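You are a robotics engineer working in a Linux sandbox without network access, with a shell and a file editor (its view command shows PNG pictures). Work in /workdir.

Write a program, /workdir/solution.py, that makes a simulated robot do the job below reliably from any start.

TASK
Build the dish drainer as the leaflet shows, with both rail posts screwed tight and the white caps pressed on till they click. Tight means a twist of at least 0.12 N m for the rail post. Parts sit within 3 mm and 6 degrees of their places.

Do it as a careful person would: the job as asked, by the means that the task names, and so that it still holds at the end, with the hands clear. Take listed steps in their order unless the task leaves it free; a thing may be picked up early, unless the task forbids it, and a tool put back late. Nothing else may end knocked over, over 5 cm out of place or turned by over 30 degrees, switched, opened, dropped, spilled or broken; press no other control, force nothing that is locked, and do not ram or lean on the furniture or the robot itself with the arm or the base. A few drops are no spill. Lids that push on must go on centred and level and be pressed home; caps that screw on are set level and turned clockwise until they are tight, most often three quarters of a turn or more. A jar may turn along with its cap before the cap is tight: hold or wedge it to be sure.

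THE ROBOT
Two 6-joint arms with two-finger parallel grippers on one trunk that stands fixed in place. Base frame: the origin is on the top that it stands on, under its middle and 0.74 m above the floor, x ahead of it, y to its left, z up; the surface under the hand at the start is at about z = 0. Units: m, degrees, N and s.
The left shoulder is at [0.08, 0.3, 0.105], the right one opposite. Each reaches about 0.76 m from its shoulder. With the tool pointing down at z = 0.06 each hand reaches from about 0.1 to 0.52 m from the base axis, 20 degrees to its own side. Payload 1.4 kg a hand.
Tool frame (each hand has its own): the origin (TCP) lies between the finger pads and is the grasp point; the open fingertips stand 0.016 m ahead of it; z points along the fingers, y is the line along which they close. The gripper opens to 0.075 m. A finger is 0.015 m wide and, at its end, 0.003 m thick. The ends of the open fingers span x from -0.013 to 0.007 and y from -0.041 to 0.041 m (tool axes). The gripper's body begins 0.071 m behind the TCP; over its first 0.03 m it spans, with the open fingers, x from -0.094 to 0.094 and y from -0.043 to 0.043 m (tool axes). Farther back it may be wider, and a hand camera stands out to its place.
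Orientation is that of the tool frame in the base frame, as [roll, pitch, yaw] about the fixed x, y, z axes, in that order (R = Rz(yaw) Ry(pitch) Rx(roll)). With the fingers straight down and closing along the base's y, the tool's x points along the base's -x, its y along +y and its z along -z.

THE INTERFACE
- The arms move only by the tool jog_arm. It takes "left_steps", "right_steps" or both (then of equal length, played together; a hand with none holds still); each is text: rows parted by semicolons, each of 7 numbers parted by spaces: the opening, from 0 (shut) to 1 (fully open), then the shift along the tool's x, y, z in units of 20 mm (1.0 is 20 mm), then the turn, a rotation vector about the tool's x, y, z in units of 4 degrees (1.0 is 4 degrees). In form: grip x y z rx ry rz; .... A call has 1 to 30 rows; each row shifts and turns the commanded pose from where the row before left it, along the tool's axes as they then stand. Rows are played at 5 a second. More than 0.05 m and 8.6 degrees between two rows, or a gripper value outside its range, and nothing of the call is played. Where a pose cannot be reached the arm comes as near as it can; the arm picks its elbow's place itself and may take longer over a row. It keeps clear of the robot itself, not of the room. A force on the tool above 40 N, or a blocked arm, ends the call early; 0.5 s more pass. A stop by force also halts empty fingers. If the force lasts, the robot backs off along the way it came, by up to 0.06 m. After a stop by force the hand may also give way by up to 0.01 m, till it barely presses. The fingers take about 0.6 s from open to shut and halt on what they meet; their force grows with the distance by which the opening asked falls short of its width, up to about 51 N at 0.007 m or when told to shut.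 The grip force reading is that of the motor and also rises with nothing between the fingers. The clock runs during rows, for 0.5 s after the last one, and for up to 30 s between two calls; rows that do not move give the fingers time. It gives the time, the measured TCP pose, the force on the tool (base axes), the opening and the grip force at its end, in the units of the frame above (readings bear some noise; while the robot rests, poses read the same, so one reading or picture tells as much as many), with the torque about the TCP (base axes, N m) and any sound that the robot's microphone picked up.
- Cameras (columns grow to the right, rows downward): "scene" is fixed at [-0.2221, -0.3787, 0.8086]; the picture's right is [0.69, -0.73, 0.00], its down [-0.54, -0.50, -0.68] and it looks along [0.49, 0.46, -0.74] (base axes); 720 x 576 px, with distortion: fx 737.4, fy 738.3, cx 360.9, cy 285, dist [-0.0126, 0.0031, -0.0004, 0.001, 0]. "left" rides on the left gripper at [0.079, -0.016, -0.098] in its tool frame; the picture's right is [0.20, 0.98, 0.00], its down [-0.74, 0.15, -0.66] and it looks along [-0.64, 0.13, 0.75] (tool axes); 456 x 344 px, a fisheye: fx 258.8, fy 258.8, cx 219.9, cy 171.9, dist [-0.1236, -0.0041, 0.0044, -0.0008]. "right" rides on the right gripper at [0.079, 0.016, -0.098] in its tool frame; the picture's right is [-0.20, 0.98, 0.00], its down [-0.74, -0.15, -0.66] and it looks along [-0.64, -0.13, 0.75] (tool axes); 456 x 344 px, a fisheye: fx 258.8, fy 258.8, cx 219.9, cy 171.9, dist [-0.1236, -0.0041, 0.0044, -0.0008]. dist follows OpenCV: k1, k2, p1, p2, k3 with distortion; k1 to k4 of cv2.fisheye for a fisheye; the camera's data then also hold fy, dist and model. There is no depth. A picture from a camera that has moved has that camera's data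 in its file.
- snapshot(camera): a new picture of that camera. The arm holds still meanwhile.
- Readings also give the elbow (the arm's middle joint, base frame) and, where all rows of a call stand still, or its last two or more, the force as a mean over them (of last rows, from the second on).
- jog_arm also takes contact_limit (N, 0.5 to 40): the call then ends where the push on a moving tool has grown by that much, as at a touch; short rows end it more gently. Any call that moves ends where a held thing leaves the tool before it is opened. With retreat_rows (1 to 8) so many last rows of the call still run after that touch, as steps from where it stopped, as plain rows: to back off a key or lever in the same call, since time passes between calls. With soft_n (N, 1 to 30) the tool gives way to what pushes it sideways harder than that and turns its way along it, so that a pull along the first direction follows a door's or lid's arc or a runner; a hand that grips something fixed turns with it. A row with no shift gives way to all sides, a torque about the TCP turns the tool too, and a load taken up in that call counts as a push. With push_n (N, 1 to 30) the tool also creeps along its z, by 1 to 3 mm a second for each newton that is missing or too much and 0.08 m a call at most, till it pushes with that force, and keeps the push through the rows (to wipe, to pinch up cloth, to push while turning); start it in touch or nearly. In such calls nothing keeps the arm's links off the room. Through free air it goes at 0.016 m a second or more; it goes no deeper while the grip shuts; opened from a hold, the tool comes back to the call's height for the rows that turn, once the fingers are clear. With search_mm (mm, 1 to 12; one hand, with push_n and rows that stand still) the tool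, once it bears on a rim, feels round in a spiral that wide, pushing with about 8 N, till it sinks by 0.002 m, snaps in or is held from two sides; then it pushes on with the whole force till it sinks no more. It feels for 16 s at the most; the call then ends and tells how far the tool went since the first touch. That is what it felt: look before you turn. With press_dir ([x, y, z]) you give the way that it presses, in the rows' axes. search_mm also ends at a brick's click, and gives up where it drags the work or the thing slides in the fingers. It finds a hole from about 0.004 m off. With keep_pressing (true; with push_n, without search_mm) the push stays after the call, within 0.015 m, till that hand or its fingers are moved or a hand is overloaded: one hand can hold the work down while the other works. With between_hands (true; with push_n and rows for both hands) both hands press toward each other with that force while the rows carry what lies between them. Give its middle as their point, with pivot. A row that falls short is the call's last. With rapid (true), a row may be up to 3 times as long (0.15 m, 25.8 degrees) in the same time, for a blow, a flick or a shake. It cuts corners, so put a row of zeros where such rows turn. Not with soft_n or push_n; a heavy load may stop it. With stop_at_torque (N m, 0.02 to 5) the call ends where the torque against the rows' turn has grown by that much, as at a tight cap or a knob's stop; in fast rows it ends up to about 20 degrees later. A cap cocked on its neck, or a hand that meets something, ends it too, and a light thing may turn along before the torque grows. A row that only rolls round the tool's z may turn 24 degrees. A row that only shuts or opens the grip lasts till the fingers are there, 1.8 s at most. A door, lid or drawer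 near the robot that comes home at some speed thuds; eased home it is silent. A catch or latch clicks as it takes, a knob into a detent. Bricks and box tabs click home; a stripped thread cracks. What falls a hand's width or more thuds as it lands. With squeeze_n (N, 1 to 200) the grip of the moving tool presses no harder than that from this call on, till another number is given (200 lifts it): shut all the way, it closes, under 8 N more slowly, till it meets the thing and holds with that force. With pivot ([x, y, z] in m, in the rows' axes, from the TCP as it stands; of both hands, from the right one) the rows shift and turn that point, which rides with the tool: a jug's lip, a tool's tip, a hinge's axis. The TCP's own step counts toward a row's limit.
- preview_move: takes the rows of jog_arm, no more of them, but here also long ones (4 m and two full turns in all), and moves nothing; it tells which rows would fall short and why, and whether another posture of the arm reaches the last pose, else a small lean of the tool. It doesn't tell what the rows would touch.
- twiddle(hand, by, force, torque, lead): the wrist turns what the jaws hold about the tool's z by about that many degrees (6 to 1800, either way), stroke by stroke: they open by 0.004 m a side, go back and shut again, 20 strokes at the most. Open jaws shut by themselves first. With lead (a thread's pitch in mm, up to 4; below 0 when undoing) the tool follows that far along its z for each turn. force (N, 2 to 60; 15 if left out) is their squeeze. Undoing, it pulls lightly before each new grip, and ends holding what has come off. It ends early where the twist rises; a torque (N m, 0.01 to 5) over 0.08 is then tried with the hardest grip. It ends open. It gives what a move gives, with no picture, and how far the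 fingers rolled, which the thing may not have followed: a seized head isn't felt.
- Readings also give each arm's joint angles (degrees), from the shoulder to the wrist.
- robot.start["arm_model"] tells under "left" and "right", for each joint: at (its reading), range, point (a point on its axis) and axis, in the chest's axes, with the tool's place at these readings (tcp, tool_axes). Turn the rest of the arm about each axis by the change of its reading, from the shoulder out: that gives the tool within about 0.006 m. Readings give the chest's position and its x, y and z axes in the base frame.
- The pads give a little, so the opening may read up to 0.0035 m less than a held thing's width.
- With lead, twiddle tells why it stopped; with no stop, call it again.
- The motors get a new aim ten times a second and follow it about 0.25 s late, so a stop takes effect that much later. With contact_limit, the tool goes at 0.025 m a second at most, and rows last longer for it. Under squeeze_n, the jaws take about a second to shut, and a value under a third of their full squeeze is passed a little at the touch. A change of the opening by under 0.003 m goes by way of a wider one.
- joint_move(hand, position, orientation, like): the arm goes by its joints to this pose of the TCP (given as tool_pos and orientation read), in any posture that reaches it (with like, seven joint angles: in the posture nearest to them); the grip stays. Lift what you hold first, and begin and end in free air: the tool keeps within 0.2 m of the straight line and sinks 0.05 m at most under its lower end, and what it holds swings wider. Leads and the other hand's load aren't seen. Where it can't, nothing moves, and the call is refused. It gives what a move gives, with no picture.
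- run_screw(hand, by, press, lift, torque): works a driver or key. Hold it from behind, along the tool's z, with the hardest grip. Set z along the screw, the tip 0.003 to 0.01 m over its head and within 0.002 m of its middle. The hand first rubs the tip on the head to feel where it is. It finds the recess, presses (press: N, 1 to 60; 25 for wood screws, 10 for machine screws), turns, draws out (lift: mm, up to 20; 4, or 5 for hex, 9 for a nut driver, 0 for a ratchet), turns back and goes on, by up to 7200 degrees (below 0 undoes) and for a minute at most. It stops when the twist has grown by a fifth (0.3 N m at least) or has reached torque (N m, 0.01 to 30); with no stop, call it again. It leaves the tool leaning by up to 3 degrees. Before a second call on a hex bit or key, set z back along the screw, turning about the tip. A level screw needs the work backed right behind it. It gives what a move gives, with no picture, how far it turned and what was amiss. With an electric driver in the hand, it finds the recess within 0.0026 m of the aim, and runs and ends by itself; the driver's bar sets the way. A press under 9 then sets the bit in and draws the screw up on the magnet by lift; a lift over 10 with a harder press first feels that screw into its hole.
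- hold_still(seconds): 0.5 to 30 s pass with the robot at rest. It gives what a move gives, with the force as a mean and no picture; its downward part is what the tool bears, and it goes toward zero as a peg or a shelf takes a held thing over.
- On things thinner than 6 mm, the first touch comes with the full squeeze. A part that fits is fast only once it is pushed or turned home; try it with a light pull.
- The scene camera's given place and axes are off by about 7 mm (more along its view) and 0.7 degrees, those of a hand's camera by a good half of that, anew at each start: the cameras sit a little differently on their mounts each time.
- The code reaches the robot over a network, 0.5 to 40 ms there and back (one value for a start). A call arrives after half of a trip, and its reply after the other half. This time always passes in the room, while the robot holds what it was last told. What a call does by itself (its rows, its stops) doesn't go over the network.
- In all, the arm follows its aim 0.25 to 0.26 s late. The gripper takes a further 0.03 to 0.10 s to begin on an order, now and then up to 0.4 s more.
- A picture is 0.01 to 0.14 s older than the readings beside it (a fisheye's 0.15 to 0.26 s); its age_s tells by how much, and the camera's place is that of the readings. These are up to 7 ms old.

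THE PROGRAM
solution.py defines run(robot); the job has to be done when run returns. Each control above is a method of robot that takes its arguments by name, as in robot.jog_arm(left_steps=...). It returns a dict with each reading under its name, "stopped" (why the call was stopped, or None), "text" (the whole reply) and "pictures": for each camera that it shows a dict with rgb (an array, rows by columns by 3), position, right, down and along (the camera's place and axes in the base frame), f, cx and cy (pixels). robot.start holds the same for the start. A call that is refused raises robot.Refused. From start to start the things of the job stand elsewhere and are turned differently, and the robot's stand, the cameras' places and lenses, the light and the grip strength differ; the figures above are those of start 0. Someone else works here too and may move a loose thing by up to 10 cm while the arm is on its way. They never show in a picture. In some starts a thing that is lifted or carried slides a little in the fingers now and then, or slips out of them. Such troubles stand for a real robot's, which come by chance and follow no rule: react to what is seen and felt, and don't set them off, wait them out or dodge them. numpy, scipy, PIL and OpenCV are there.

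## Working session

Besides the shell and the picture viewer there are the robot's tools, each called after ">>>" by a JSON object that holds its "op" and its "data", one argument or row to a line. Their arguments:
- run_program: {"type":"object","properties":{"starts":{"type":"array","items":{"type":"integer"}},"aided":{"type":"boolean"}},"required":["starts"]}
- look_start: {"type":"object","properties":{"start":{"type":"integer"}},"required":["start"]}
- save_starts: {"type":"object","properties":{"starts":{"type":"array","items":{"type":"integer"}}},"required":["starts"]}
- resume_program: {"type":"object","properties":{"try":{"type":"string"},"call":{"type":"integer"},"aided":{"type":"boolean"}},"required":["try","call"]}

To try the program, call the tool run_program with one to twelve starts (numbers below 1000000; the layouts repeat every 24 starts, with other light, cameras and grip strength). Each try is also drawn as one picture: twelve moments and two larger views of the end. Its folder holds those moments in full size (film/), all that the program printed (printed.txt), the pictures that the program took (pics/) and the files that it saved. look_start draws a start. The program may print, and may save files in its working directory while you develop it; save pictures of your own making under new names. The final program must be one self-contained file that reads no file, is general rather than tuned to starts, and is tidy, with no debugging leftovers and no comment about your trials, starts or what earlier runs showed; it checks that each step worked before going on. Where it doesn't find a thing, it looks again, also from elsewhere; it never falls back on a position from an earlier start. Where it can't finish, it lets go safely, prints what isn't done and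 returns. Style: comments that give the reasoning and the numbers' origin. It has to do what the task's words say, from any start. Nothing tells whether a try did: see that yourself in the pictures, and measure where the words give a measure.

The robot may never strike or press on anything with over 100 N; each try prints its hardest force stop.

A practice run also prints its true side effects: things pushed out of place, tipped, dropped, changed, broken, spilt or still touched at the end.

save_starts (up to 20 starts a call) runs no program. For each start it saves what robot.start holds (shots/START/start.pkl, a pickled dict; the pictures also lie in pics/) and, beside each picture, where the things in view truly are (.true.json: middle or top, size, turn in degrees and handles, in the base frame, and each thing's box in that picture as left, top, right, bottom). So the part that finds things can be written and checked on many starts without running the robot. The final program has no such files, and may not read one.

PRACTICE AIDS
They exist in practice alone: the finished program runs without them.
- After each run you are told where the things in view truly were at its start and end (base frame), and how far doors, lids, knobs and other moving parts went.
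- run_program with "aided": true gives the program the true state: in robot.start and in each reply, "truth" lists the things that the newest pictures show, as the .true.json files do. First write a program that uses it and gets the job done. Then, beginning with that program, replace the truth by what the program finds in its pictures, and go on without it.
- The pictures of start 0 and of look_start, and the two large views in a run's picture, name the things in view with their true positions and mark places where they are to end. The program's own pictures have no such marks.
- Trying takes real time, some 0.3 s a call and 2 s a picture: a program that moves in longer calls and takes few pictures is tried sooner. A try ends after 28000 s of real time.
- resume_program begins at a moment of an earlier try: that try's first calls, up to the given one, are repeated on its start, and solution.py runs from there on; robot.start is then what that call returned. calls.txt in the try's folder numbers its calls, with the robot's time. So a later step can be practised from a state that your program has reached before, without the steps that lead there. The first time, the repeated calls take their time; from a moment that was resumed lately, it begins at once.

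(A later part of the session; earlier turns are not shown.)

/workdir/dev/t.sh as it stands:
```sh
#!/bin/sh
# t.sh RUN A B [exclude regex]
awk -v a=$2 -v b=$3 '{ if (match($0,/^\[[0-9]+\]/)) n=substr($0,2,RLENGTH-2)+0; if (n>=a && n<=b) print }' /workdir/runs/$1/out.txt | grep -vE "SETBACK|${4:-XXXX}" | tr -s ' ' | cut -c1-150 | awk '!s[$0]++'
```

View /workdir/v/m.png

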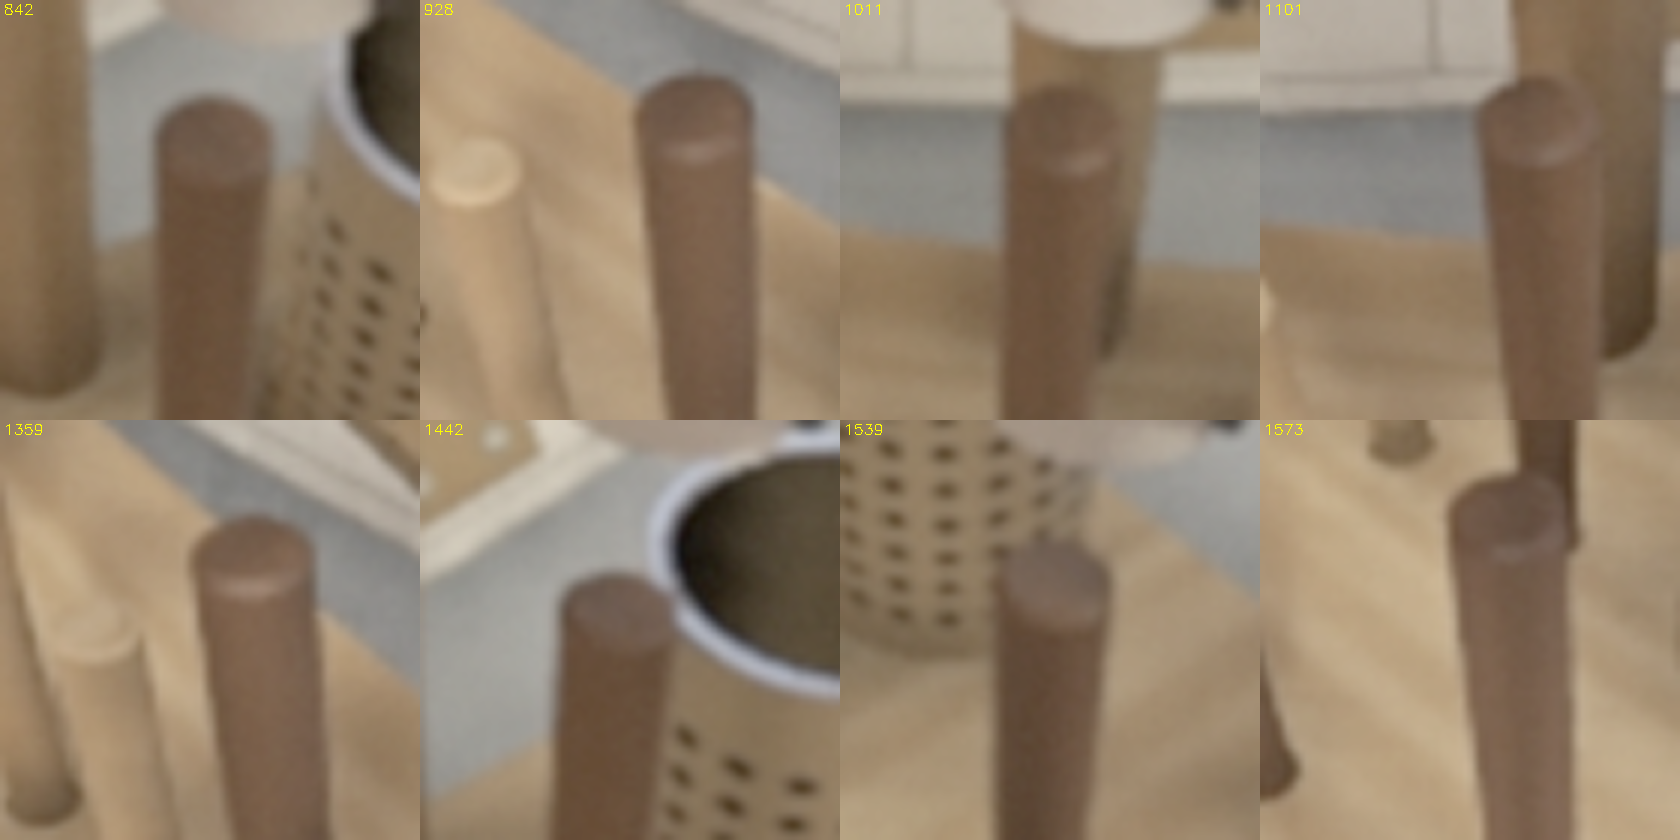

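```bash
cd /workdir; cat src/80_plan.py
```

```text
# ---------------------------------------------------------------- choosing grasps

PAD = np.array([-1, 0, 8]) * MM                                 # the middle of the pads' ends, in tool axes
FINGERTIPS = np.array([(7, 0, 16), (-5, 0, 16), (-56, 0, -43)]) * MM
PLAY = 19 * MM          # how much wider than a part the jaws open; the cup leaves no more
NARROW_PLAY = 10 * MM   # the same where there is no room for that
HOVER = 14 * MM         # how high the fingers, or a part's lower end, wait while the camera looks
# Where a part may be gripped (x and z in mm).
GRIPS = {POST: [(0, z) for z in (97, 82, 67, 52)], CUP: [(0, z) for z in (86, 74, 50, 26)], CAP: [(0, 10)],
         PLATE_PEG: [(0, z) for z in (80, 66, 52)], GLASS_PEG: [(0, z) for z in (119, 102, 85, 68)],
         RAIL: [(x, 10) for x in range(-100, 101, 25)]}
# The lean with which a part is offered to its hole, and the axis of that lean.
LEANS = {POST: (1, 12 * DEG), PLATE_PEG: (1, 12 * DEG), GLASS_PEG: (1, 12 * DEG), CAP: (1, 12 * DEG),
         CUP: (1, 6 * DEG), RAIL: (0, 10 * DEG)}
STROKE_STEP = 7.5 * DEG
OPEN_SPOT = np.array([0.16, 0.03])      # between the robot and the base, where both hands have room
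SHOVE_OPENING = 8 * MM
GOOD, RELAY_COST = 5.0, 1.0     # a cost that needs no bettering, and the cost of setting a part down on the way


def grasps(kind):
    """Tool poses in the part's frame, and their costs.

    A hand that points down presses best. The pads let a part turn at about 0.25 N m, so a short lever is safest.
    """
    pitches = np.arange(-134, 140, 8) if kind in (CUP, CAP) else np.arange(-86, 95, 8)
    rank, pitch = grid(np.arange(len(GRIPS[kind])), pitches * DEG).T
    x, z = np.array(GRIPS[kind])[rank.astype(int)].T * MM
    lever = np.abs(x) + z - z.min()
    return tool_pose(np.stack([x, 0 * x, z], -1), 0, pitch) @ pose(-PAD), 25 * lever + 2 * (pitch - 15 * DEG) ** 2


def twins(kind, place):
    """All the poses in which a part looks the same."""
    turns = spin(2, np.arange(0, 360, 12 if kind.round else 180) * DEG)
    if kind in (PLATE_PEG, GLASS_PEG) and place[2, 2] < 0.8:
        turns = np.r_[turns, shift(z=kind.high) @ spin(1, np.pi) @ turns]
    return place @ turns


def clear_above(part, tools):
    """How far these tool poses have to rise for the fingers to hover over a part, and not to put a low one in the shade."""
    return max(part.skin[:, 2].max() + HOVER, 55 * MM * (part.kind is CAP)) - apply(tools, FINGERTIPS)[..., 2].min(-1)


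def leaning(kind, share):
    """A lean about the middle of the part's lower end."""
    axis, angle = LEANS[kind]
    return shift(z=kind.low) @ spin(axis, share * angle) @ shift(z=-kind.low)


def drag_of(kind, leant):
    """The level direction in which a leaning part is dragged: toward its lean, or against it if it has the hole."""
    return unit(leant[..., :3, 2] * [1, 1, 0]) * (-1 if kind in (CAP, RAIL) else 1)


# One pick and place: the part's pose to grasp it by, the tool's pose in that frame, and the jaws' opening.
Carry = namedtuple("Carry", "part arm place hold opening site")


class Planner:
    """Finds an arm and a grasp that suit both where a part is and where it goes."""

    def __init__(self, world):
        self.world, self.shunned = world, []

    def shun(self, arm, q):
        """Makes a stance that has failed, and those like it, dearer."""
        self.shunned.append((arm, q))

    def strain(self, arm, tools, opening, ignore=(), margin=MM):
        """A cost for each tool pose that grows as room and joint travel run out; infinite where they have."""
        q = arm.joints_for(tools)
        # A nearly straight elbow needs many degrees for each further millimetre of reach.
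        room = np.minimum(arm.room(q), 0.4 * (q[:, 2] - arm.limits[2, 0] - 8 * DEG))
        cost = np.full(len(tools), np.inf)
        able = room > 2.5 * DEG
        if able.any():
            gaps = self.world.gaps(arm, q[able], opening, ignore)
            gaps[:, :-2 * len(FINGER_BALLS)] -= 6 * MM     # only the fingers' place is known to a millimetre or two
            least = gaps.min(1)
            cost[able] = (np.where(least > margin, 10 * np.exp(-least / (3 * MM)), np.inf) + 0.03 * np.exp(-gaps / 0.01).sum(1)
                          + 4 * np.exp(-room[able] / (4 * DEG)) + 0.8 * q[able, 4] ** 2 + 0.1 * q[able, 5] ** 2
                          + sum(3 * np.exp(-(sweep(q[able], bad) / 0.04) ** 2) for who, bad in self.shunned if who is arm))
        return cost

    def worst(self, cost, arm, tools, *terms):
        """Each cost raised to the strain of a further tool pose; those that are out of the question are skipped."""
        cost, live = cost.copy(), np.isfinite(cost)
        if live.any():
            cost[live] = np.maximum(cost[live], self.strain(arm, tools[live], *terms))
        return cost

    def stances(self, arm, part, site, holds, play=PLAY):
        """For each grasp the best way to take the part (site is the part) or to set it down at a site.

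        Gives the costs, the part's poses, and the sides (1 or -1) toward which it has room to lean.
        """
        kind, places = part.kind, twins(part.kind, site.pose)
        # In a tight spot the hand may come at a slant; the jaws then roll a low part square to themselves.
        margin, slant = (-BRUSH, 0.55) if play < PLAY else (MM, 0.2)
        if play < PLAY and kind in (RAIL, CAP):
            rolls = pose(kind.middle) @ spin(0, np.array([0, -16, 16]) * DEG) @ pose(-kind.middle)
            places = (places[:, None] @ rolls).reshape(-1, 4, 4)
        hold, turn = grid(np.arange(len(holds)), np.arange(len(places))).T
        tools, width = places[turn] @ holds[hold], kind.width
        low = np.maximum(site.skin[:, 2].min() + 8 * MM - apply(tools, FINGERTIPS)[..., 2].min(1), 0)
        cost = np.where((np.abs(tools[:, 2, 1]) < slant) & (tools[:, 2, 2] < 0) & (low < 16 * MM)
                        & (arm.room(arm.solve(tools)) > -5 * DEG), 0, np.inf)
        ignore, side = [] if site is part else [part], np.ones(len(tools))

        def strain(poses, opening, ignore):
            return self.worst(cost, arm, poses, opening, ignore, margin)

        top = clear_above(site, tools)
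        for rise in (top, low, (low + top) / 2):
            cost = strain(shift(z=rise) @ tools, width + play, ignore)
        cost = strain(shift(z=low) @ tools, width, [part])
        if site is not part and site.final and kind is POST:
            cost = strain(shift(z=5 * MM) @ places[turn] @ spin(2, -FIRST_TURN) @ holds[hold], width + play, ignore)
        if site is not part and site.depth:
            others, both = [t for t in self.world.around(arm, ignore) if t.kind is not BASE and t is not site.parent], []
            for way in (1, -1):
                leant = shift(z=site.depth + HOVER / 2) @ places @ leaning(kind, way)
                free = self.world.distances(apply(leant, kind.skin()), others, FAR).min(1) > 3 * MM
                # A part follows the soft wrist well when it is drawn toward it, and badly when it is pushed ahead of it.
                wrist = unit((leant[turn] @ holds[hold] @ inverse(arm.reach) - leant[turn])[:, :3, 3])
                pushed = 5 * np.maximum(-(wrist * drag_of(kind, leant[turn])).sum(1), 0)
                both.append(np.where(free[turn], strain(leant[turn] @ holds[hold], width, ignore) + pushed, np.inf))
            cost, side = np.min(both, 0), 1 - 2 * np.argmin(both, 0)
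        # The camera should see the part from just above the place, and its lower end when it is in the hand.
        spot = apply(site.pose, kind.middle)
        rays = (shift(z=top) @ tools @ arm.mount)[:, :3, 3] - spot
        cost = cost + 1.5 * (self.world.depths(spot, unit(rays), self.world.around(arm, [part]), 4 * MM) < norm(rays))
        cost = cost + 15 * tools[:, 2, 1] ** 2
        if site is not part and site.depth:
            ends = unit(apply(inverse(holds @ arm.mount), kind.low * EZ))
            cost = cost + 4 * ramp(np.arccos(ends[hold, 2]), 28 * DEG, 40 * DEG)
            # The aim for a push swings the camera back by up to 4 cm, which the robot refuses near the arm's column.
            camera = (tools @ arm.mount)[:, :3, 3] - arm.foot
            cost = cost + 6 * ramp(norm(camera[:, :2]), 0.16, 0.125) * (camera[:, 2] < 0.18)
        best = cost.reshape(len(holds), -1).argmin(1) + np.arange(len(holds)) * len(places)
        return cost[best], places[turn[best]], side[best]

    def swing(self, post):
        """The arm and the tool poses, in the post's frame, of the longest clockwise stroke that has room."""
        holds, best = grasps(POST)[0], (0, None, None)
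        holds = holds[:len(holds) // len(GRIPS[POST])]
        turns = spin(2, -np.arange(0, 2 * np.pi, STROKE_STEP))
        for arm in self.world.arms:
            for hold in holds:
                tools = post.pose @ turns @ hold
                strain = np.max([self.strain(arm, shift(z=rise) @ tools, POST.width + PLAY, [post])
                                 for rise in (0, clear_above(post, tools))], 0)
                for first in np.flatnonzero(strain < 4):
                    stroke = np.roll(np.arange(len(turns)), -first)[:25]
                    stroke = stroke[np.cumprod(strain[stroke] < 4) > 0]
                    # The more the hand points down, the more it turns by its wrist alone, and the less it shoves.
                    worth = len(stroke) * (1 - 0.5 * abs(hold[0, 2])) - strain[stroke].mean()
                    if worth > best[0] and len(stroke) > 4:
                        best = worth, arm, turns[stroke] @ hold
        if not best[1]:
            raise Setback("there is no room to turn the post")
        return best[1:]

    def relays(self, part):
        """Places where a part can be left to be taken anew: free holes that it stands in, or free spots of the table."""
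        world, kind = self.world, part.kind
        places = [Site(kind, base.pose @ pose(HOLES[k]), base, -POST.low)
                  for base in world.of(BASE) for k in (*FRONT_ROW, *BACK_ROW) if kind is POST]
        places.sort(key=lambda site: norm(site.middle[:2]))
        places += [site for holder in world.of(*SLOTS) for site in sites(holder) if site.kind is kind]
        spots = world.random.uniform([0.12, -0.22, -np.pi], [0.32, 0.28, np.pi], (300, 3))
        # A cup or a cap that has fallen over is righted by quarter turns, and may first have to be laid another way round.
        rests = [rest for rest in kind.rests() if -0.5 < rest[2, 2] - part.pose[2, 2] < 1.5 or kind in RODS]
        places += [Site(kind, flat_pose(*spot) @ rests[k % len(rests)]) for k, spot in enumerate(spots)]

        def free(site):
            others = [thing for thing in world.things if thing not in (part, world.table, site.parent)]
            return world.distances(site.skin, others, FAR).min() > 15 * MM and norm(site.middle - part.middle) > 0.01

        return islice(filter(free, places), 60)

    def choose(self, parts, goal):
        """The cheapest carry that brings one of the parts to the goal, or to a place from which it can get there; or None."""
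        kind, arms, offers, starts = goal.kind, self.world.arms, [], {}
        holds, liking = grasps(kind)
        held = parts[0].parent in arms
        if held:
            holds, liking = np.r_[[inverse(parts[0].local)], holds], np.r_[0, liking]
        ends = {arm: liking + self.stances(arm, parts[0], goal, holds)[0] for arm in arms}

        def offer(start, site, onward):
            (part, arm, play), (costs, places) = start, starts[start]
            k = (costs + onward).argmin()
            offers.append(((costs + onward)[k], Carry(part, arm, places[k], holds[k], kind.width + play, site)))

        def best():
            return min(offers, key=lambda each: each[0])

        for play, part in product((PLAY, NARROW_PLAY), parts):
            for arm in arms:
                if held:
                    costs, places = np.where((np.arange(len(holds)) == 0) & (arm.held is part), 0, np.inf), [None] * len(holds)
                else:
                    costs, places, _ = self.stances(arm, part, part, holds, play)
                starts[part, arm, play] = costs + 1.5 * (play < PLAY), places
                offer((part, arm, play), goal, ends[arm])
            if best()[0] < GOOD:
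                break
        part = min(starts, key=lambda start: (starts[start][0] + liking).min())[0]
        able = [start for start in starts if start[0] is part and np.isfinite(starts[start][0]).any()]
        if best()[0] > GOOD and able:
            for count, site in enumerate(self.relays(part)):
                there = {arm: self.stances(arm, part, site, holds)[0] for arm in arms}
                rest = RELAY_COST * (1 if site.depth else 3) + min((there[arm] + ends[arm]).min() for arm in arms)
                for start in able:
                    offer(start, site, (liking if site.depth else np.minimum(liking, 3)) + there[start[1]] + rest)
                if best()[0] < GOOD + RELAY_COST + 0.5 * count:
                    break
        self.cost = best()[0]  # trace
        if np.isinf(best()[0]): trace('no plan', [round(float(s[0].min()), 1) for s in starts.values()], [round(float(e.min()), 1) for e in ends.values()])  # trace
        return best()[1] if np.isfinite(best()[0]) else None

    def allowed(self, arm, tools, opening):
        """Whether the robot itself allows these tool poses; if not, the last one is shunned."""
        self.world.park(self.world.other(arm))
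        path = arm.joints_for(tools)
        if arm.room(path).min() > 0 and arm.allows(path, opening + 4 * MM):
            return True
        trace('  refused', arm.side, path[-1] / DEG)
        self.shun(arm, path[-1])
        return False

    def plan(self, parts, goal):
        """The cheapest carry whose grasp the robot allows, or None."""
        for _ in range(20):
            carry = self.choose(parts, goal)
            if not carry or carry.arm.held:
                return carry
            tool = carry.place @ carry.hold
            if self.allowed(carry.arm, shift(z=np.arange(clear_above(carry.part, tool) + 0.014, 0, -0.015)) @ tool, carry.opening):
                return carry
        return None

    def shove(self, part):
        """The arm and the tool poses that push a part toward the open with the fingertips, or topple a rail that is on edge."""
        world, skin, others, offers = self.world, part.skin, [t for t in self.world.things if t is not part], []
        on_edge = part.kind is RAIL and abs(part.pose[2, 1]) > 0.7
        room = np.minimum(world.distances(skin, others, FAR), 4 * MM) - 2 * MM
        # The fingers push flat on or with both their edges, since a corner would slip round the part.
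        quarter, pitch, slant = grid(range(0, 360, 90), range(-60, 41, 10), range(-50, 51, 10)).T * DEG
        hands = tool_pose(np.zeros(3), quarter, pitch) @ spin(0, slant) @ pose(-FINGERTIPS[:2].mean(0))
        hands = shift(z=6 * MM * np.abs(hands[:, 2, :2]).sum(1)) @ hands
        spots = (apply(part.pose, RAIL.middle + np.outer([0, -0.05, 0.05, -0.1, 0.1], EX)) + 6 * MM * EZ if on_edge
                 else [part.middle - 0.2 * np.ptp(skin[:, 2]) * EZ])
        for spot, turn, length in product(spots, spin(2, np.arange(0, 360, 12) * DEG), (0.022, 0.05)):
            way = turn[:3, 0]
            ends = np.r_[spot[:2], 0.055] + np.outer([0, length], way)
            gain, = np.diff(2 * world.distances(ends, others, 0.055) - norm(ends[:, :2] - OPEN_SPOT))
            swept = world.distances(skin + np.outer([0.3, 0.6, 1], length * way)[:, None], others, FAR)
            if (abs(way @ part.pose[:3, 2]) > 0.95 if on_edge else gain > 0.1 * length) and (swept > room).all():
                behind = (world.distances(spot - np.outer(np.arange(0, 0.14, MM), way), [part], FAR) < 16 * MM).sum() * MM
                starts = pose(spot - behind * way) @ turn @ hands
                paths = np.array([shift(z=share * clear_above(part, starts)) @ starts for share in (1, 0.5, 0)]
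                                 + [pose(share * (length + 8 * MM) * way) @ starts for share in (0.5, 1)])
                for arm in world.arms:
                    cost = np.zeros(len(hands))
                    for stage in (2, 4, 0, 1, 3):
                        cost = self.worst(cost, arm, paths[stage], SHOVE_OPENING, [part] * (stage > 2), 0)
                    offers += [(cost[k] - 80 * gain, arm, paths[:, k]) for k in np.flatnonzero(np.isfinite(cost))]
        for cost, arm, path in sorted(offers, key=lambda offer: offer[0])[:40]:
            if self.allowed(arm, path, SHOVE_OPENING):
                trace('shove', part.kind.name, len(offers), arm.side, cost, path[2][:3, 3] * 1000, path[4][:3, 3] * 1000, path[2][2, :3])
                return arm, path
        return None, None
```

```bash
cd /workdir && cat src/75_survey.py
```

```text
# ---------------------------------------------------------------- taking stock

# The share of a thing's outline that has to show for it to count as still there, and as newly found.
STILL_THERE, FOUND = 0.45, 0.65
# The merit with which a fallen part is believed at once, and when all of the table has been looked at.
SURE, LIKELY = 0.93, 0.68
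# What tells a lying part's ends apart (mm along and above its axis): the post's stud, the cup's last holes.
DARK_SPOTS = {POST: (-7, 0), CUP: (78, 28)}
CLUTTER_HEIGHT = 60 * MM    # the parts of other jobs that stand within reach measure up to 55 mm in the pictures
STOCK = {LONG_HOLDER: 1, SHORT_HOLDER: 1, RAIL: 1, CUP: 1, CAP: 3, POST: 2, GLASS_PEG: 3, PLATE_PEG: 10}


class Survey:
    """Finds the things of the job and keeps track of them."""

    def __init__(self, world, eyes):
        self.world, self.eyes, self.base = world, eyes, None
        self.cells = grid(*[np.arange(low + 0.06, high, 0.04) for low, high in WORK_AREA], [0.0])
        self.cells[::2, 2] = CUP.high
        # What has to be looked for, what has just been found, and where the jaws have shut on nothing.
        self.doubted, self.vouched, self.missed = [], [], []
        # What does not belong to the job: as obstacles, and as a map for each colour of what may be taken for a part.
        self.clutter, self.background = [], {}

    def first_look(self):
        world, eyes = self.world, self.eyes
        for arm in world.arms:
            arm.move(np.linspace(arm.q, PARKED, 11)[1:])
        if not any(eyes.calibrate(eyes.tour(self.cells, count)) for count in (10, 6)):
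            raise Setback("the base is nowhere to be seen")
        self.base = self.base or world.add(Thing(BASE, eyes.calibration.board))
        for arm in world.arms:
            if not any(eyes.calibrate(eyes.tour(apply(self.base.pose, HOLES), 4, arm=arm)) > 1 for _ in range(2)):
                raise Setback(f"the {arm.side} camera does not make out the base")
        self.base.put(eyes.calibration.board)
        eyes.balance()
        views = eyes.views
        if not world.of(LEAFLET):
            self.find_leaflet(views)
        if not self.take_stock(views, SURE):
            views = views + eyes.tour(self.cells, 12)
            self.take_stock(views, LIKELY)
        self.find_clutter(views)
        # A wall runs along the table's left side, beyond the left arm's plate and beyond all that is on the table.
        edge = max(thing.skin[:, 1].max() for thing in world.things if thing.kind.colour)
        world.unseen = [wall(max(0.44, edge + 0.02))]
        return True

    def find_leaflet(self, views):
        """The leaflet stands somewhere close behind the base, as a tent."""
        x, y = self.base.pose[:2, 3]
        leaflet = self.world.add(Thing(LEAFLET, shift(x + 0.14, y) @ spin(1, LEAFLET_LEAN)))
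        for search in ((0.07, 0.25), 0.03, 0.01):
            place, support = self.eyes.fit(leaflet, views, search)
            leaflet.put(place)
        trace('leaflet', place[:3, 3], yaw_of(place) / DEG, support)
        self.world.add(obstacle(place @ shift(z=LEAFLET.high) @ spin(1, -2 * LEAFLET_LEAN), -297, -8, 2, 410))

    def find_clutter(self, views):
        """Whatever else stands on the table becomes an obstacle: blobs that no picture sees the bare table through."""
        solid = self.eyes.top_view({view: self.eyes.likeness(view, "anything") for view in views}, CLUTTER_HEIGHT / 2) > 0.7
        cells = grid(*[low + CELL * np.arange(count) for low, count in zip(WORK_AREA[:, 0], solid.shape)], [0.0])
        foreign = self.world.distances(cells, self.world.of(BASE, *STOCK), FAR).reshape(solid.shape) > 30 * MM
        foreign &= len(self.world.of(*STOCK)) == sum(STOCK.values())    # else a missing part might pass for foreign
        for kind in (POST, RAIL, CUP, CAP):
            shown = self.eyes.top_view({view: self.eyes.novelty(view, kind.colour) for view in views}, kind.half[1])
            self.background[kind.colour] = cv2.dilate(ramp(shown, 0.45, 0.65), np.ones((5, 5))) * foreign
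        depth = distance_transform_edt(np.pad(solid, 1))[1:-1, 1:-1] * CELL
        rods = self.world.of(*RODS)
        bulky = [thing for thing in self.world.things if thing not in (self.world.table, *rods)]
        while depth.max() > 12 * MM:
            i, j = np.unravel_index(depth.argmax(), depth.shape)
            place, radius = shift(*(WORK_AREA[:, 0] + np.array([i, j]) * CELL)), min(depth[i, j], 0.04)
            cv2.circle(depth, (int(j), int(i)), int(1.7 * radius / CELL), 0.0, -1)
            # A blob near a known thing is only its shadow, which is narrow for a rod.
            column = place[:3, 3] + np.outer([0.005, 0.03, 0.06], EZ)
            if self.world.distances(column, bulky, 0.05).min() > 0.04 and self.world.distances(column, rods, 0.05).min() > 0.018:
                self.clutter.append(self.world.add(obstacle(place, 0, CLUTTER_HEIGHT / MM, 2 * radius / MM)))

    def take_stock(self, views, needed):
        """Enters what the pictures show of the job's things; tells whether all of them are known then."""
        world = self.world
        for kind, count in STOCK.items():
            while len(world.of(kind)) < count:
                thing = self.find_fallen(kind, views, needed) if kind in RODS else self.find(kind, views)
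                if not thing:
                    break
                world.add(thing)
                if kind in SLOTS:
                    self.fill(thing, views)
        return all(len(world.of(kind)) >= count for kind, count in STOCK.items())

    def fill(self, holder, views):
        """Enters the parts that show in a holder, trying it both ways round."""
        world, trials = self.world, []
        for place in holder.pose @ spin(2, np.array([0, np.pi])):
            holder.put(place)
            parts = [Thing(site.kind, site.pose, holder) for site in sites(holder)]
            world.things += parts
            holder.put(self.eyes.fit(holder, views, 4 * MM)[0])
            trials.append((np.nan_to_num([self.eyes.fit(part, views, 2 * MM)[1] for part in parts]), parts, holder.pose))
            del world.things[-len(parts):]
            trace('  holder', holder.pose[:2, 3] * 1000, yaw_of(holder.pose) / DEG, trials[-1][0])
        supports, parts, place = max(trials, key=lambda trial: trial[0].sum())
        holder.put(place)
        world.things += [part for part, support in zip(parts, supports) if support > 0.3]

    def find(self, kind, views):
        """A thing of this kind that stands on the table as it should and that the world does not yet hold, or None."""
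        eyes, images = self.eyes, {view: self.eyes.likeness(view, kind.colour) for view in views}
        # The pegs in a holder hide much of its outline.
        best = 0.3 if kind in SLOTS else FOUND, None
        for score, guess in eyes.guesses(kind, pose(), images, 1 if kind in SLOTS else 6):
            thing = Thing(kind, guess)
            for search in (8 * MM if kind.round else 20 * MM, 2 * MM):
                place, support = eyes.fit(thing, views, search)
                thing.put(place)
            if support > best[0]:
                trace('  guess', kind.name, score, support, thing.middle * 1000, place[:3, 2])
                best = support, thing
            if best[1] and best[0] + score > 1.1:
                break
        return best[1]

    def find_fallen(self, kind, views, needed):
        """A part that has fallen on the table, on something low, across its edge or into a hole; or None.

        A place's merit is the share of the outline that shows there, plus most of how well it stands out on the map.
        """
        world, eyes, found = self.world, self.eyes, [(0, None)]
        images = {view: eyes.novelty(view, kind.colour) for view in views}

        def fitted(place, search, spread=LEVEL):
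            place, support = eyes.fit(Thing(kind, place), views, search, spread)
            overlap = -world.distances(apply(place, kind.skin()), world.things, FAR).min()
            return np.nan_to_num(support) - ramp(overlap, 3 * MM, 30 * MM), place

        def best(fits):
            return max(fits, key=lambda each: each[0])

        for z, rest in product((0, BOARD[2] / 2, BOARD[2]), kind.rests()[:2]):
            for score, guess in eyes.guesses(kind, shift(z=z) @ rest, images, 2, self.background.get(kind.colour, 0.0)):
                # The map hardly tells which way a stubby part lies, nor which end of a post is which.
                middle, stubby = apply(guess, kind.middle), kind in (CUP, CAP) and abs(rest[2, 2]) < 0.5
                yaws = np.array(range(0, 180, 15) if stubby else [0, 180] if kind is POST else [0]) * DEG
                turned, wide = pose(middle) @ spin(2, yaws) @ pose(-middle) @ guess, max(kind.width / 3, 12 * MM)
                place = best(fitted(world.settled(kind, rest, each), wide) for each in turned)[1]
                for search in (5 * MM, 2 * MM):
                    support, place = fitted(world.settled(kind, rest, place), search)
                if abs((apply(place, kind.middle) - middle)[2]) > 10 * MM:
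                    support, place = -1, best(fitted(each, wide) for each in turned[:1 if stubby else 2])[1]
                # It may also rest on something that the world does not hold, which the pictures then have to show clearly.
                if kind is not CAP and support < 0.8:
                    propped, askew = fitted(fitted(fitted(place, 4 * MM, ASKEW)[1], 3 * MM, ASKEW)[1], 2 * MM)
                    support, place = best([(support, place), (propped - 0.1, askew)])
                trace('  fallen', '%.2f %.2f' % (score, support), z, int(rest[2, 2] * 1.5), apply(place, kind.middle) * 1000, place[:3, 2 if kind.round else 0])
                misses = sum(norm(spot - middle) < 25 * MM for spot in self.missed)
                found.append((support + 0.7 * score - 0.12 * misses, place))
        merit, place = best(found)
        if kind is CAP and merit:
            place = eyes.cap_posture(np.r_[apply(place, kind.middle)[:2], apply(place, kind.skin())[:, 2].min()], views)
        elif kind in DARK_SPOTS and merit and abs(place[2, 2]) < 0.7:
            ends = [place, place @ pose(2 * kind.middle) @ spin(1, np.pi)]
            along, above = np.outer(DARK_SPOTS[kind], MM * EZ)
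            place = ends[eyes.darker(apply(np.array(ends), along) + above, kind.width / 6, views)]
        # The cup is told by edges of any colour, which are more often met by chance.
        found = [(max(needed, 0.85 * (kind is CUP)), None), (merit, merit and Thing(kind, place))]
        for site in [site for stand in world.of(BASE, *SLOTS) for site in sites(stand) if site.kind is kind]:
            if not any(site.has(part) for part in world.of(kind)) and (kind is CUP or eyes.fit(site, views, 2 * MM)[1] > 0.3):
                place, support = self.standing(site, views) if kind.round else eyes.fit(site, views, 2 * MM)
                found.append((support + 0.3 if support > FOUND else 0, Thing(kind, place, site.parent)))
                trace('  in hole', kind.name, support, site.middle * 1000, place[:3, 2])
        return best(found)[1]

    def standing(self, part, views):
        """The pose of a part in a hole, and the share of its outline that shows there.

        The holes are so wide that a peg may lean by about 8 degrees, and that the cup may jam at up to 30.
        """
        kind, (x, y, z) = part.kind, part.pose[:3, 3]
        fits, upright = [self.eyes.fit(part, views, 4 * MM, STANDING)], flat_pose(x, y, yaw_of(part.pose), z)
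        rings = [circle(k * (7 if kind is CUP else 4) * DEG, max(6 * k, 1)) for k in range(5 if kind is CUP else 3)]
        with self.world.without(part):
            for lean in np.concatenate(rings) if fits[0][1] < 0.85 else []:
                rise = kind.half[0] * (np.sin(norm(lean)) - norm(part.pose[:2, 2]))
                fits.append(self.eyes.fit(Thing(kind, upright @ nudge(np.r_[0, 0, rise, lean])), views, 2 * MM, STANDING))
        return max(fits, key=lambda fit: np.nan_to_num(fit[1]) + 0.12 * (fit is fits[0]))

    def sight_base(self, view):
        """Takes the base's place anew from a close picture, since work on it pushes it about."""
        world, eyes, base = self.world, self.eyes, self.base
        standing = [thing for thing in world.things if thing.parent is base]
        empty = np.flatnonzero(world.distances(apply(base.pose, HOLES), standing, FAR) > 5 * MM)
        fits = [fit_board(view, base.pose, empty, lambda points: eyes.in_sight(view, points, [base]), reaches)
                for reaches in ((4, 2.5, 1.5), (12, 8, 4, 2.5, 1.5))]
        place, information, hits = max(fits, key=lambda fit: fit[2].sum())
        if hits.sum() < max(10, 0.6 * len(hits)):
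            trace('  base unseen', hits.sum(), len(hits))
            return 0 if len(hits) > 30 else np.nan
        eyes.calibration.update(view, place, information)
        trace('  base', hits.sum(), len(hits), eyes.calibration.surprise, (eyes.calibration.board - base.pose)[:2, 3] * 1000, yaw_of(inverse(base.pose) @ eyes.calibration.board) / DEG)
        base.put(eyes.calibration.board)
        return hits.mean()

    def sight(self, thing, views):
        """Takes a thing's place anew if it is about where it was; gives the share of its outline that shows there."""
        eyes, kind, holder = self.eyes, thing.kind, thing.parent
        if thing is self.base:
            return np.fmax.reduce([self.sight_base(view) for view in views])
        if holder:
            self.sight(holder, views)
        if kind in SLOTS:
            thing.put(flat_pose(*thing.pose[:2, 3], yaw_of(thing.pose)))
        expected = thing.pose
        if not kind.round:
            # The sides of a long thing look the same when it has been pushed along them.
            place, support = eyes.fit(thing, views, (kind.half[0], 10 * MM), frame=expected)
        elif holder:
            place, support = self.standing(thing, views)
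        else:
            place, support = eyes.fit(thing, views, 10 * MM)
        trace('  sight', kind.name, support, apply(place, kind.middle) * 1000, (place - expected)[:2, 3] * 1000, place[:2, 2] / DEG)
        thing.put(place if support > STILL_THERE else expected, holder)
        return support

    def review(self):
        """Checks from above that the loose things are still where they were, as someone else works here too."""
        loose = [thing for thing in self.world.things if thing.kind.colour and not thing.parent and thing.kind is not LEAFLET]
        views = self.eyes.tour(np.array([thing.middle for thing in loose]), 3)
        self.doubted += [thing for thing in loose if self.sight(thing, views) < STILL_THERE]
        self.resolve()
        return True

    def doubt(self, thing):
        """Breaks off a step because a close picture does not show a thing, unless others have just shown it there."""
        if thing not in self.vouched:
            self.doubted.append(thing)
            raise Setback(f"the {thing.kind.name} does not show where it was")

    def lose(self, part):
        """Has a part looked for afresh, with no notion of how it lies."""
        part.put(part.pose)
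        self.world.things.remove(part)
        self.doubted.append(part)

    def resolve(self):
        while self.doubted:
            self.locate(self.doubted[-1])
            self.doubted.pop()

    def tours(self, near):
        """Ever more pictures of the table, first close round a point and then of all of it."""
        views = []
        for radius, count in ((0.17, 4), (0.3, 5), (2, 10)):
            away = norm((self.cells - near)[:, :2])
            views = views + self.eyes.tour(self.cells[away < away.min() + radius], count, views)
            yield views

    def locate(self, thing):
        """Looks for a thing that may have been moved, or for a lost one, which is not in the world."""
        world, kind = self.world, thing.kind
        known, riders = thing in world.things, [each for each in world.things if each.parent is thing]
        trace('locate', kind.name, thing.middle * 1000)
        for count, views in enumerate(self.tours(thing.middle)):
            if thing.parent and self.sight(thing.parent, views) < STILL_THERE:
                return self.locate(thing.parent)
            if known and self.sight(thing, views) > (STILL_THERE + FOUND) / 2:
                return self.vouched.append(thing)
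            with world.without(thing, *riders, *self.clutter):
                upright = known and kind not in RODS and not count and thing.skin[:, 2].max() < kind.high + 3 * MM
                found = (self.find(kind, views) if upright or kind not in GRIPS
                         else self.find_fallen(kind, views, SURE if count < 2 else LIKELY))
            if found:
                place = found.pose
                self.vouched.append(thing)
                if kind not in GRIPS and place[:3, 0] @ thing.pose[:3, 0] < 0:
                    place = place @ spin(2, np.pi)
                if thing is self.base:
                    self.eyes.calibration.replace(place)
                thing.put(place, found.parent)
                return None if known else world.things.append(thing)
        print(f"No {kind.name} is to be seen.")
        if known and kind in GRIPS:
            world.things.remove(thing)
```

```bash
cd /workdir && grep -H "pressed 22\|pressed 1[6-9]\|pressed 2" runs/02[3-9]_*/out.txt runs/03*/out.txt | grep -v start68 | cut -c6-130 | head -50; grep "pressed 2" runs/032_start68/out.txt | awk '{print $4,$5,$6,$7}' | tr '\n' ';' | cut -c1-1500; echo; dev/t.sh 032_start37 925 1050 | cut -c1-170 | grep -v "settle\|base " | head -70
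```

```text
023_start22/out.txt:[435]   pressed 22.00 [0.23 0.07 5.66] [-0.64  0.44] [ 3.   1.7 10.1] 
023_start22/out.txt:[444]   pressed 22.00 [0.5  0.84 3.06] [-0.37  0.39] [-1.9  2.3  7.3] 
023_start8/out.txt:[539]   pressed 22.00 [-8.05  6.42  2.43] [-0.52 -0.24] [-1.   0.1  6.1] 
023_start8/out.txt:[672]   pressed 20.90 [-4.34 -7.18  4.31] [-0.41 -0.51] [1.1 1.1 9.5] 
023_start8/out.txt:[689]   pressed 22.00 [-2.83 -6.35  3.42] [-0.33 -0.54] [-1.6 -2.1  7.7] 
023_start8/out.txt:[776]   pressed 16.28 [ 2.85  7.74 -0.16] [-0.95 -1.21] [-0.2 -0.9  4.8] 
023_start8/out.txt:[787]   pressed 22.00 [-0.57  0.89 -1.51] [ 0.   -0.13] [ 1.8  1.8 10.2] 
023_start8/out.txt:[799]   pressed 22.00 [ 3.99  7.81 -2.32] [-0.19 -0.35] [-1.6 -2.   6.9] 
023_start8/out.txt:[809]   pressed 22.00 [-4.08  0.52 -1.47] [-0.13 -0.11] [ 0.9 -0.2  7.9] 
023_start8/out.txt:[821]   pressed 22.00 [ 3.63 -0.06 -2.78] [-0.31 -0.14] [0.2 0.4 8.7] 
023_start8/out.txt:[831]   pressed 22.00 [-0.35 -0.37 -1.57] [-0.05 -0.15] [-0.3  1.7  8.4] 
023_start8/out.txt:[843]   pressed 19.35 [-4.26  0.16 -1.5 ] [-0.08 -0.31] [-0.8 -1.5  6.8] 
023_start8/out.txt:[866]   pressed 22.00 [ 0.01  6.19 -2.14] [ 0.07 -0.38] [ 0.  -1.   7.2] 
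023_start8/out.txt:[886]   pressed 22.00 [-3.14 -2.34 -1.45] [-0.06 -0.04] [0.9 0.7 8.4] 
023_start8/out.txt:[899]   pressed 22.00 [ 3.73 -2.24 -1.72] [-0.32 -0.14] [-1.5 -0.2  7.9] 
024_start0/out.txt:[368]   pressed 22.00 [-10.6    4.95   6.62] [-0.53  0.22] [-3.1  2.1 11.9] False
024_start17/out.txt:[440]   pressed 22.00 [-0.48  0.07  2.46] [-0.13  0.18] [-0.6  1.1  8.1] False
024_start17/out.txt:[668]   pressed 22.00 [ 3.26  4.01 -0.11] [-1.05 -1.25] [-0.3 -0.2  5.9] True
024_start23/out.txt:[138]   pressed 22.00 [ 12.44 -27.35   0.9 ] [-0.75  1.65] [ 0.2 -1.8  4.5] False
024_start3/out.txt:[123]   pressed 22.00 [0.33 1.77 6.99] [-0.64 -0.31] [ 0.4 -0.3  2.8] False
024_start3/out.txt:[355]   pressed 22.00 [10.13  7.43  9.9 ] [-0.63 -0.03] [-0.4  1.2 14.3] False
024_start3/out.txt:[482]   pressed 22.00 [-6.15  4.23  0.3 ] [-0.08  0.15] [ 0.6 -1.9  3.6] False
026_start10/out.txt:[622]   pressed 19.28 [-0.52 -0.23  2.52] [-0.58 -0.26] [1.1 1.2 4. ] False
027_start11/out.txt:[511]   pressed 22.00 [-0.52  0.27  2.15] [-0.66 -0.14] [ 1.7 -0.7  4.1] False
027_start13/out.txt:[402]   pressed 22.00 [5.86 8.75 9.15] [-0.9   0.45] [2.  0.3 7.8] False
027_start13/out.txt:[416]   pressed 21.10 [5.04 4.43 8.96] [-0.75  0.67] [ 3.  -1.4  6.6] False
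027_start13/out.txt:[429]   pressed 19.72 [ 6.99 12.63  5.32] [-0.91  0.04] [ 2.7 -0.9  6. ] False
027_start13/out.txt:[504]   pressed 22.00 [ 4.39  6.26 11.97] [-1.34  0.58] [1.5 0.5 9. ] False
027_start13/out.txt:[589]   pressed 22.00 [ 6.47  1.08 16.59] [-1.66  0.78] [ 0.8  0.9 12.5] False
027_start13/out.txt:[686]   pressed 22.00 [-0.85  3.22 12.94] [-1.    0.89] [ 1.5 -0.2  7.9] False
027_start14/out.txt:[294]   pressed 22.00 [-0.09 -3.6   3.  ] [0.22 1.39] [ 4.3 -1.7  3.2] False
027_start3/out.txt:[573]   pressed 22.00 [ 3.14  5.5  10.91] [-0.89  0.11] [ 0.1  0.8 10.7] False
027_start3/out.txt:[585]   pressed 22.00 [ 4.96  7.76 10.91] [-1.14  0.13] [ 1.7 -0.4 11.2] False
027_start3/out.txt:[597]   pressed 22.00 [ 4.64  9.49 10.41] [-1.1   0.14] [ 1.1  0.  11.4] False
[ 1.46 -1.85 -1.63];[ 0.88 -2.17 -1.83];[ 2.15 -3.27 -1.75];[ 0.22 -2.14 -1.62];[ 1.71 1.1 -0.9;[ 0.89 0.36 -0.85];[ 0.95 0.51 -0.93];[ 2.74 0.7 -1.26];[ 2.88 -3.29 -1.09];[ 3.25 -3.6 -1.07];[ 2.81 -2.92 -1.34];[ 2.08 -2.85 -1.54];[ 2.14 -2.61 -1.86];[ 2.34 -3.13 -2.13];[ 2.45 -0.01 -0.96];[ 1.83 -0.36 -0.58];[ 3.24 0.1 -0.77];[ 2.83 -0.45 -0.8;[ 3.6 -4.86 -1.54];[ 1.78 -3.3 -2.45];[ 1.44 -2.21 -2.72];[ 1.5 -3.06 -2.85];[ 1.33 -1.31 -3.12];[ 0.58 -0.79 -1.15];[ 0.89 -1.07 -0.96];[-0.26 0.59 -1.13] [-0.63;[ 0.77 0.86 -1.24];[ 1.11 -0.28 -1.16];

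[927] cap left pitch 26.00 cost 3.35 [ 198.19 -136.96 9.02] to [370.61 195.15 142. ] t 1605.20
[930] sight cap 0.43 [ 200.29 -136.63 9.04] [2.09 0.33] [ 0.01 -0.01]
Setback: the cap does not show where it was.
[930] locate cap [ 198.19 -136.96 9.02]
[946] sight cap 0.93 [ 198.96 -136.05 9.04] [0.77 0.91] [ 0. -0.]
[952] cap left pitch 34.00 cost 4.14 [ 198.96 -136.05 9.04] to [370.61 195.15 142. ] t 1633.00
[955] sight cap 0.29 [ 206.15 -141.55 9.27] [ 7.19 -5.5 ] [-0.01 -0. ]
[957] at [0.1 0.63 1.03] tips -0.19 [-0.1 -0.4 4.1]
[958] gripped 19.50 57.00
[962] held 0.47 [0.42 0.83 0.01] [-0. -0. 0.]
[962] offer side 1 (-5, 0) give [-1.86 -0.05 2.65] [7.24 5.08] lever 11.63 K [0.12 0. 0.46]
[965] end [-5.86 -0.25 -1.75] [-11.74 0.08] [-4.36 -0.23 2.1 ]
[966] end [11.24 -0.82 -3.2 ] [-12.4 -0.07] [-3.79 -0.03 4.7 ]
[967] end [-6.93 1. -1.38] [ 2.52 -0.02] [-2.43 -0.94 8.2 ]
[971] held 0.59 [ 0.08 -0.27 0.01] [ 0. -0. 0.01]
[971] offer side 1 (-8, 0) give [-1.93 -0.05 2.72] [7.19 5.1 ] lever 11.54 K [0.12 0. 0.45]
[973] end [-8.58 0.6 -1.81] [-11.84 -0.04] [-4.27 -0.51 2.9 ]
[974] end [11.13 -3.06 -3.04] [-12.01 0.53] [-3.86 -0.16 4.2 ]
[975] end [-6.22 0.56 -1.27] [2.72 0.05] [-1.99 0.27 7.6 ]
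[979] held 0.56 [-0.02 0.03 0.01] [0. 0. 0.01]
[979] offer side 1 (-6, 1.5) give [-1.94 -0.03 2.7 ] [7.19 5.07] lever 11.56 K [0.12 0. 0.46]
[981] end [-7.59 1.82 -1.53] [-11.37 0.03] [-3.5 -1.2 2.3]
[982] end [14.27 -0.29 -6.54] [-13.39 0.1 ] [-4.93 -1.05 2.7 ]
[983] end [ 1.73 0.5 -12.76] [-0.38 0.23] [-1.05 0.28 3. ]
[984] pressed 6.00 [ 1.15 1.06 -1.35] [-0.15 0.25] [-1.6 0.3 6.1] True
[996] sight holder of the plate pegs 0.81 [292.72 314.46 11.01] [-2.84 0.03] [0.01 0. ]
[996] sight holder of the posts 0.94 [ 315.92 -199.23 11.02] [-0.68 0.95] [ 0.03 -0.02]
[996] sight cap 0.92 [ 23.48 -75.1 8.96] [-0.59 -0.12] [ 0. -0.]
[996] sight cap 0.95 [ 1.43 -190.57 9.03] [-0.53 -0.46] [-0. -0.]
[1001] cap right pitch 10.00 cost 7.74 [ 1.43 -190.57 9.03] to [130.52 75.03 9. ] t 1729.20
[1005] sight cap 0.91 [ 2.24 -190.44 9.49] [0.8 0.12] [0.01 0.02]
Setback: the right arm was held up (out of reach).
[1015] cap right pitch 2.00 cost 7.75 [ 2.24 -190.44 9.49] to [124.65 -89.18 9. ] t 1744.80
[1019] sight cap 0.91 [ 2.56 -190.73 9.8 ] [ 0.32 -0.29] [-0.02 0.06]
[1021] at [ 0.86 0.88 -1.5 ] tips 0.25 [-0.6 1.7 5.6]
[1022] gripped 19.80 56.90
[1026] held 0.57 [-0.05 -0.23 0. ] [-0. 0. -0.]
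[1035] cap left pitch 26.00 cost 3.14 [124.65 -89.18 9. ] to [367.53 131.5 142. ] t 1712.90
[1039] sight cap 0.91 [123.11 -87.6 9.26] [-1.54 1.57] [-0.02 0.06]
[1042] at [ 1.28 0.02 -0.21] tips -0.31 [0.5 0.2 6.6]
[1043] gripped 19.70 56.40
[1047] held 0.52 [0.13 0.21 0.02] [-0. -0.01 0.04]
[1047] offer side 1 (-5, 0) give [-0.77 -0.05 2.3 ] [7.36 5.23] lever 10.73 K [0.05 0. 0.45]
[1049] end [-5.54 0.22 -1.2 ] [-11.55 0.02] [-4.8 0.05 3.1 ]
[1050] end [15.99 -1.46 -5.69] [-13.56 -0.05] [-4.29 0.36 2.4 ]
```

```bash
cd /workdir && for r in 25 26 30 31 5; do grep -B1 -A14 "does not show" runs/032_start$r/out.txt | grep "sight \|Setback\|  at " | cut -c1-120 | head -12; echo; done; dev/t.sh 032_start37 335 470 | cut -c1-170 | grep -v "settle\|base \|fallen" | head -50;  dev/t.sh 032_start5 872 915 | cut -c1-170 | grep -v "base \|fallen"
```

```text
Setback: the cap does not show where it was.
[893]   sight cap 0.98 [527.57 -96.93   9.09] [-0.26 -0.32] [0.01 0.  ]
[902]   sight cap 0.43 [526.21 -93.8    9.09] [-1.36  3.13] [ 0.01 -0.03]
[904]   at [ 0.51 -1.06  1.15] tips -0.07 [-1.6 -1.6  3.5]

Setback: the cap does not show where it was.
[903]   sight cap 0.03 [ 358.28 -265.18    9.11] [-1.3  -4.23] [ 0. -0.]
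[913]   sight cap 0.86 [ 433.98 -316.47    8.99] [-0.44 -0.45] [ 0.   -0.02]
[915]   at [ 1.23 -0.28  0.47] tips 0.28 [0.8 1.  4.7]

Setback: the cloth rail does not show where it was.
[328]   sight cloth rail 0.00 [ 76.3  190.5    8.11] [-0. -0.] [ 0.07 -0.01]
[335]   sight cloth rail nan [ 89.76 254.79   8.15] [0. 0.] [ 0.12 -0.  ]
[340]   at [ 0.2  -0.32  8.53] tips 9.16 [ 5.1  0.1 14.2]
Setback: the cap does not show where it was.
[879]   sight cap 0.93 [ 446.26 -151.08    8.93] [-0.87 -0.6 ] [-0.01 -0.01]
[889]   sight cap 0.74 [ 446.18 -150.27    9.33] [-0.08  0.82] [-0.03 -0.05]
[891]   at [0.12 0.03 1.15] tips -0.07 [ 0.1 -1.9  4.4]

Setback: the cap does not show where it was.
[875]   sight cap 0.01 [ 152.71 -182.66    9.22] [0.   0.01] [-0. -0.]
[885]   sight cap 0.89 [  91.84 -156.37    9.72] [-3.5  -0.17] [0.05 0.07]
[887]   at [ 1.57 -0.57  0.37] tips 0.34 [1.5 1.  4. ]

Setback: the cap does not show where it was.
[887]   sight cap 0.90 [ 135.34 -234.05    9.21] [0.88 0.27] [-0. -0.]
[896]   sight cap 0.31 [ 132.52 -237.17    9.39] [-2.82 -3.13] [0.   0.03]
Setback: the left arm was held up (out of reach).
[907]   sight cap 0.31 [ 132.58 -237.93    9.4 ] [-2.76 -3.89] [0.   0.01]
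Setback: the left arm was held up (out of reach).
[919]   sight cap 0.43 [ 135.71 -235.75    9.39] [ 0.37 -1.71] [0.   0.04]

[335] cutlery cup left pitch 2.00 cost 2.24 [139.28 -13.07 50.08] to [279.97 189.24 60. ] t 681.70
[338] sight cutlery cup 0.75 [140.98 -14.15 49.4 ] [ 1.73 -0.93] [-0.08 -0.16]
[341] at [0.03 0.45 1.28] tips 43.09 [-0.4 -0.8 3. ]
[342] gripped 55.00 56.50
Setback: the left arm was held up (stopped in row 10 (left hand): the held thing left the tool; the commanded pose is now the measured one).
The cutlery cup has slipped out of the left hand.
[347] locate cutlery cup [177.3 -62.53 250.82]
[361] darker [-0.76 -0.41]
[361] in hole cutlery cup 0.62 [279.97 189.24 60. ] [0.19 0.3 0.93]
[367] cutlery cup left pitch 114.00 cost 28.61 [ 137.88 -133.22 27.99] to [ 148.06 -134.98 28. ] t 715.30
[370] sight cutlery cup 0.89 [ 138.91 -134.03 29.26] [ 1.11 -0.81] [ -2.71 -57.23]
[373] at [ 0.65 -0.21 -0.15] tips 17.55 [-0.4 -0.4 1.5]
[374] gripped 54.60 56.90
[378] held 0.78 [-0.03 -0.1 0.1 ] [ 0. -0.12 -0.81]
[387] cutlery cup right pitch -62.00 cost 12.26 [ 148.06 -134.98 28. ] to [151.52 -96.11 50. ] t 760.90
[390] sight cutlery cup 0.86 [ 150.91 -133.11 27.53] [2.7 1.85] [ 5.11 -57.07]
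[392] at [0. 1.03 0.3 ] tips 17.55 [-0.3 -0.3 2. ]
[393] gripped 54.70 56.60
[398] held 0.78 [ 16. -48.72 -0.15] [ 0. -0.06 34.03]
[408] cutlery cup left pitch 10.00 cost 2.85 [151.52 -96.11 50. ] to [279.97 189.24 60. ] t 793.20
[411] sight cutlery cup 0.25 [162.42 -85.81 49.73] [10.84 10.42] [ 0.06 -0.14]
[414] at [-1.38 -0.29 -1.68] tips 38.85 [-0.6 0.2 2.4]
[415] gripped 0.00 35.20
Setback: the cutlery cup is not between the fingers.
[416] locate cutlery cup [151.52 -96.11 50. ]
[431] sight cutlery cup 0.45 [142.84 -94.14 50. ] [-8.68 1.97] [-0. -0.]
[447] sight cutlery cup 0.43 [138.72 -96.51 49.99] [-4.11 -2.38] [-0. 0.01]
[447] darker [-0.36 -0.58]
[447] in hole cutlery cup 0.45 [279.97 189.24 60. ] [ 0. -0. 1.]
[452] cutlery cup left pitch -54.00 cost 14.71 [133.38 -82.42 28.05] to [140.08 81.01 50. ] t 913.80
[455] sight cutlery cup 0.84 [134.86 -81.95 27.59] [1.32 0.43] [-16.59 54.84]
[458] at [ 0.91 0.28 -0.11] tips 17.32 [-0.4 -1.2 2. ]
[459] gripped 55.00 56.90
[464] held 0.87 [ 0.76 -9.28 0.18] [-0. 0.1 6.6]
[872] sight cap 0.31 [ 132.25 -236.75 9.33] [-2.21 -2.44] [0. 0.01]
Setback: the cap does not show where it was.
[872] locate cap [ 134.46 -234.32 9.22]
[887] sight cap 0.90 [ 135.34 -234.05 9.21] [0.88 0.27] [-0. -0.]
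[893] cap left pitch 42.00 cost 6.02 [ 135.34 -234.05 9.21] to [307.48 26.56 142. ] t 1420.80
[896] sight cap 0.31 [ 132.52 -237.17 9.39] [-2.82 -3.13] [0. 0.03]
Setback: the left arm was held up (out of reach).
[903] cap left pitch 42.00 cost 6.49 [ 135.34 -234.05 9.21] to [307.48 26.56 142. ] t 1452.50
[907] sight cap 0.31 [ 132.58 -237.93 9.4 ] [-2.76 -3.89] [0. 0.01]
[908] settle 0 [ -0.23 1.8 -10.99] [ 0.01 0.67 1.19 -1.29 0.03 -0.04]
[915] cap left pitch 42.00 cost 6.82 [ 135.34 -234.05 9.21] to [307.48 26.56 142. ] t 1462.10
```

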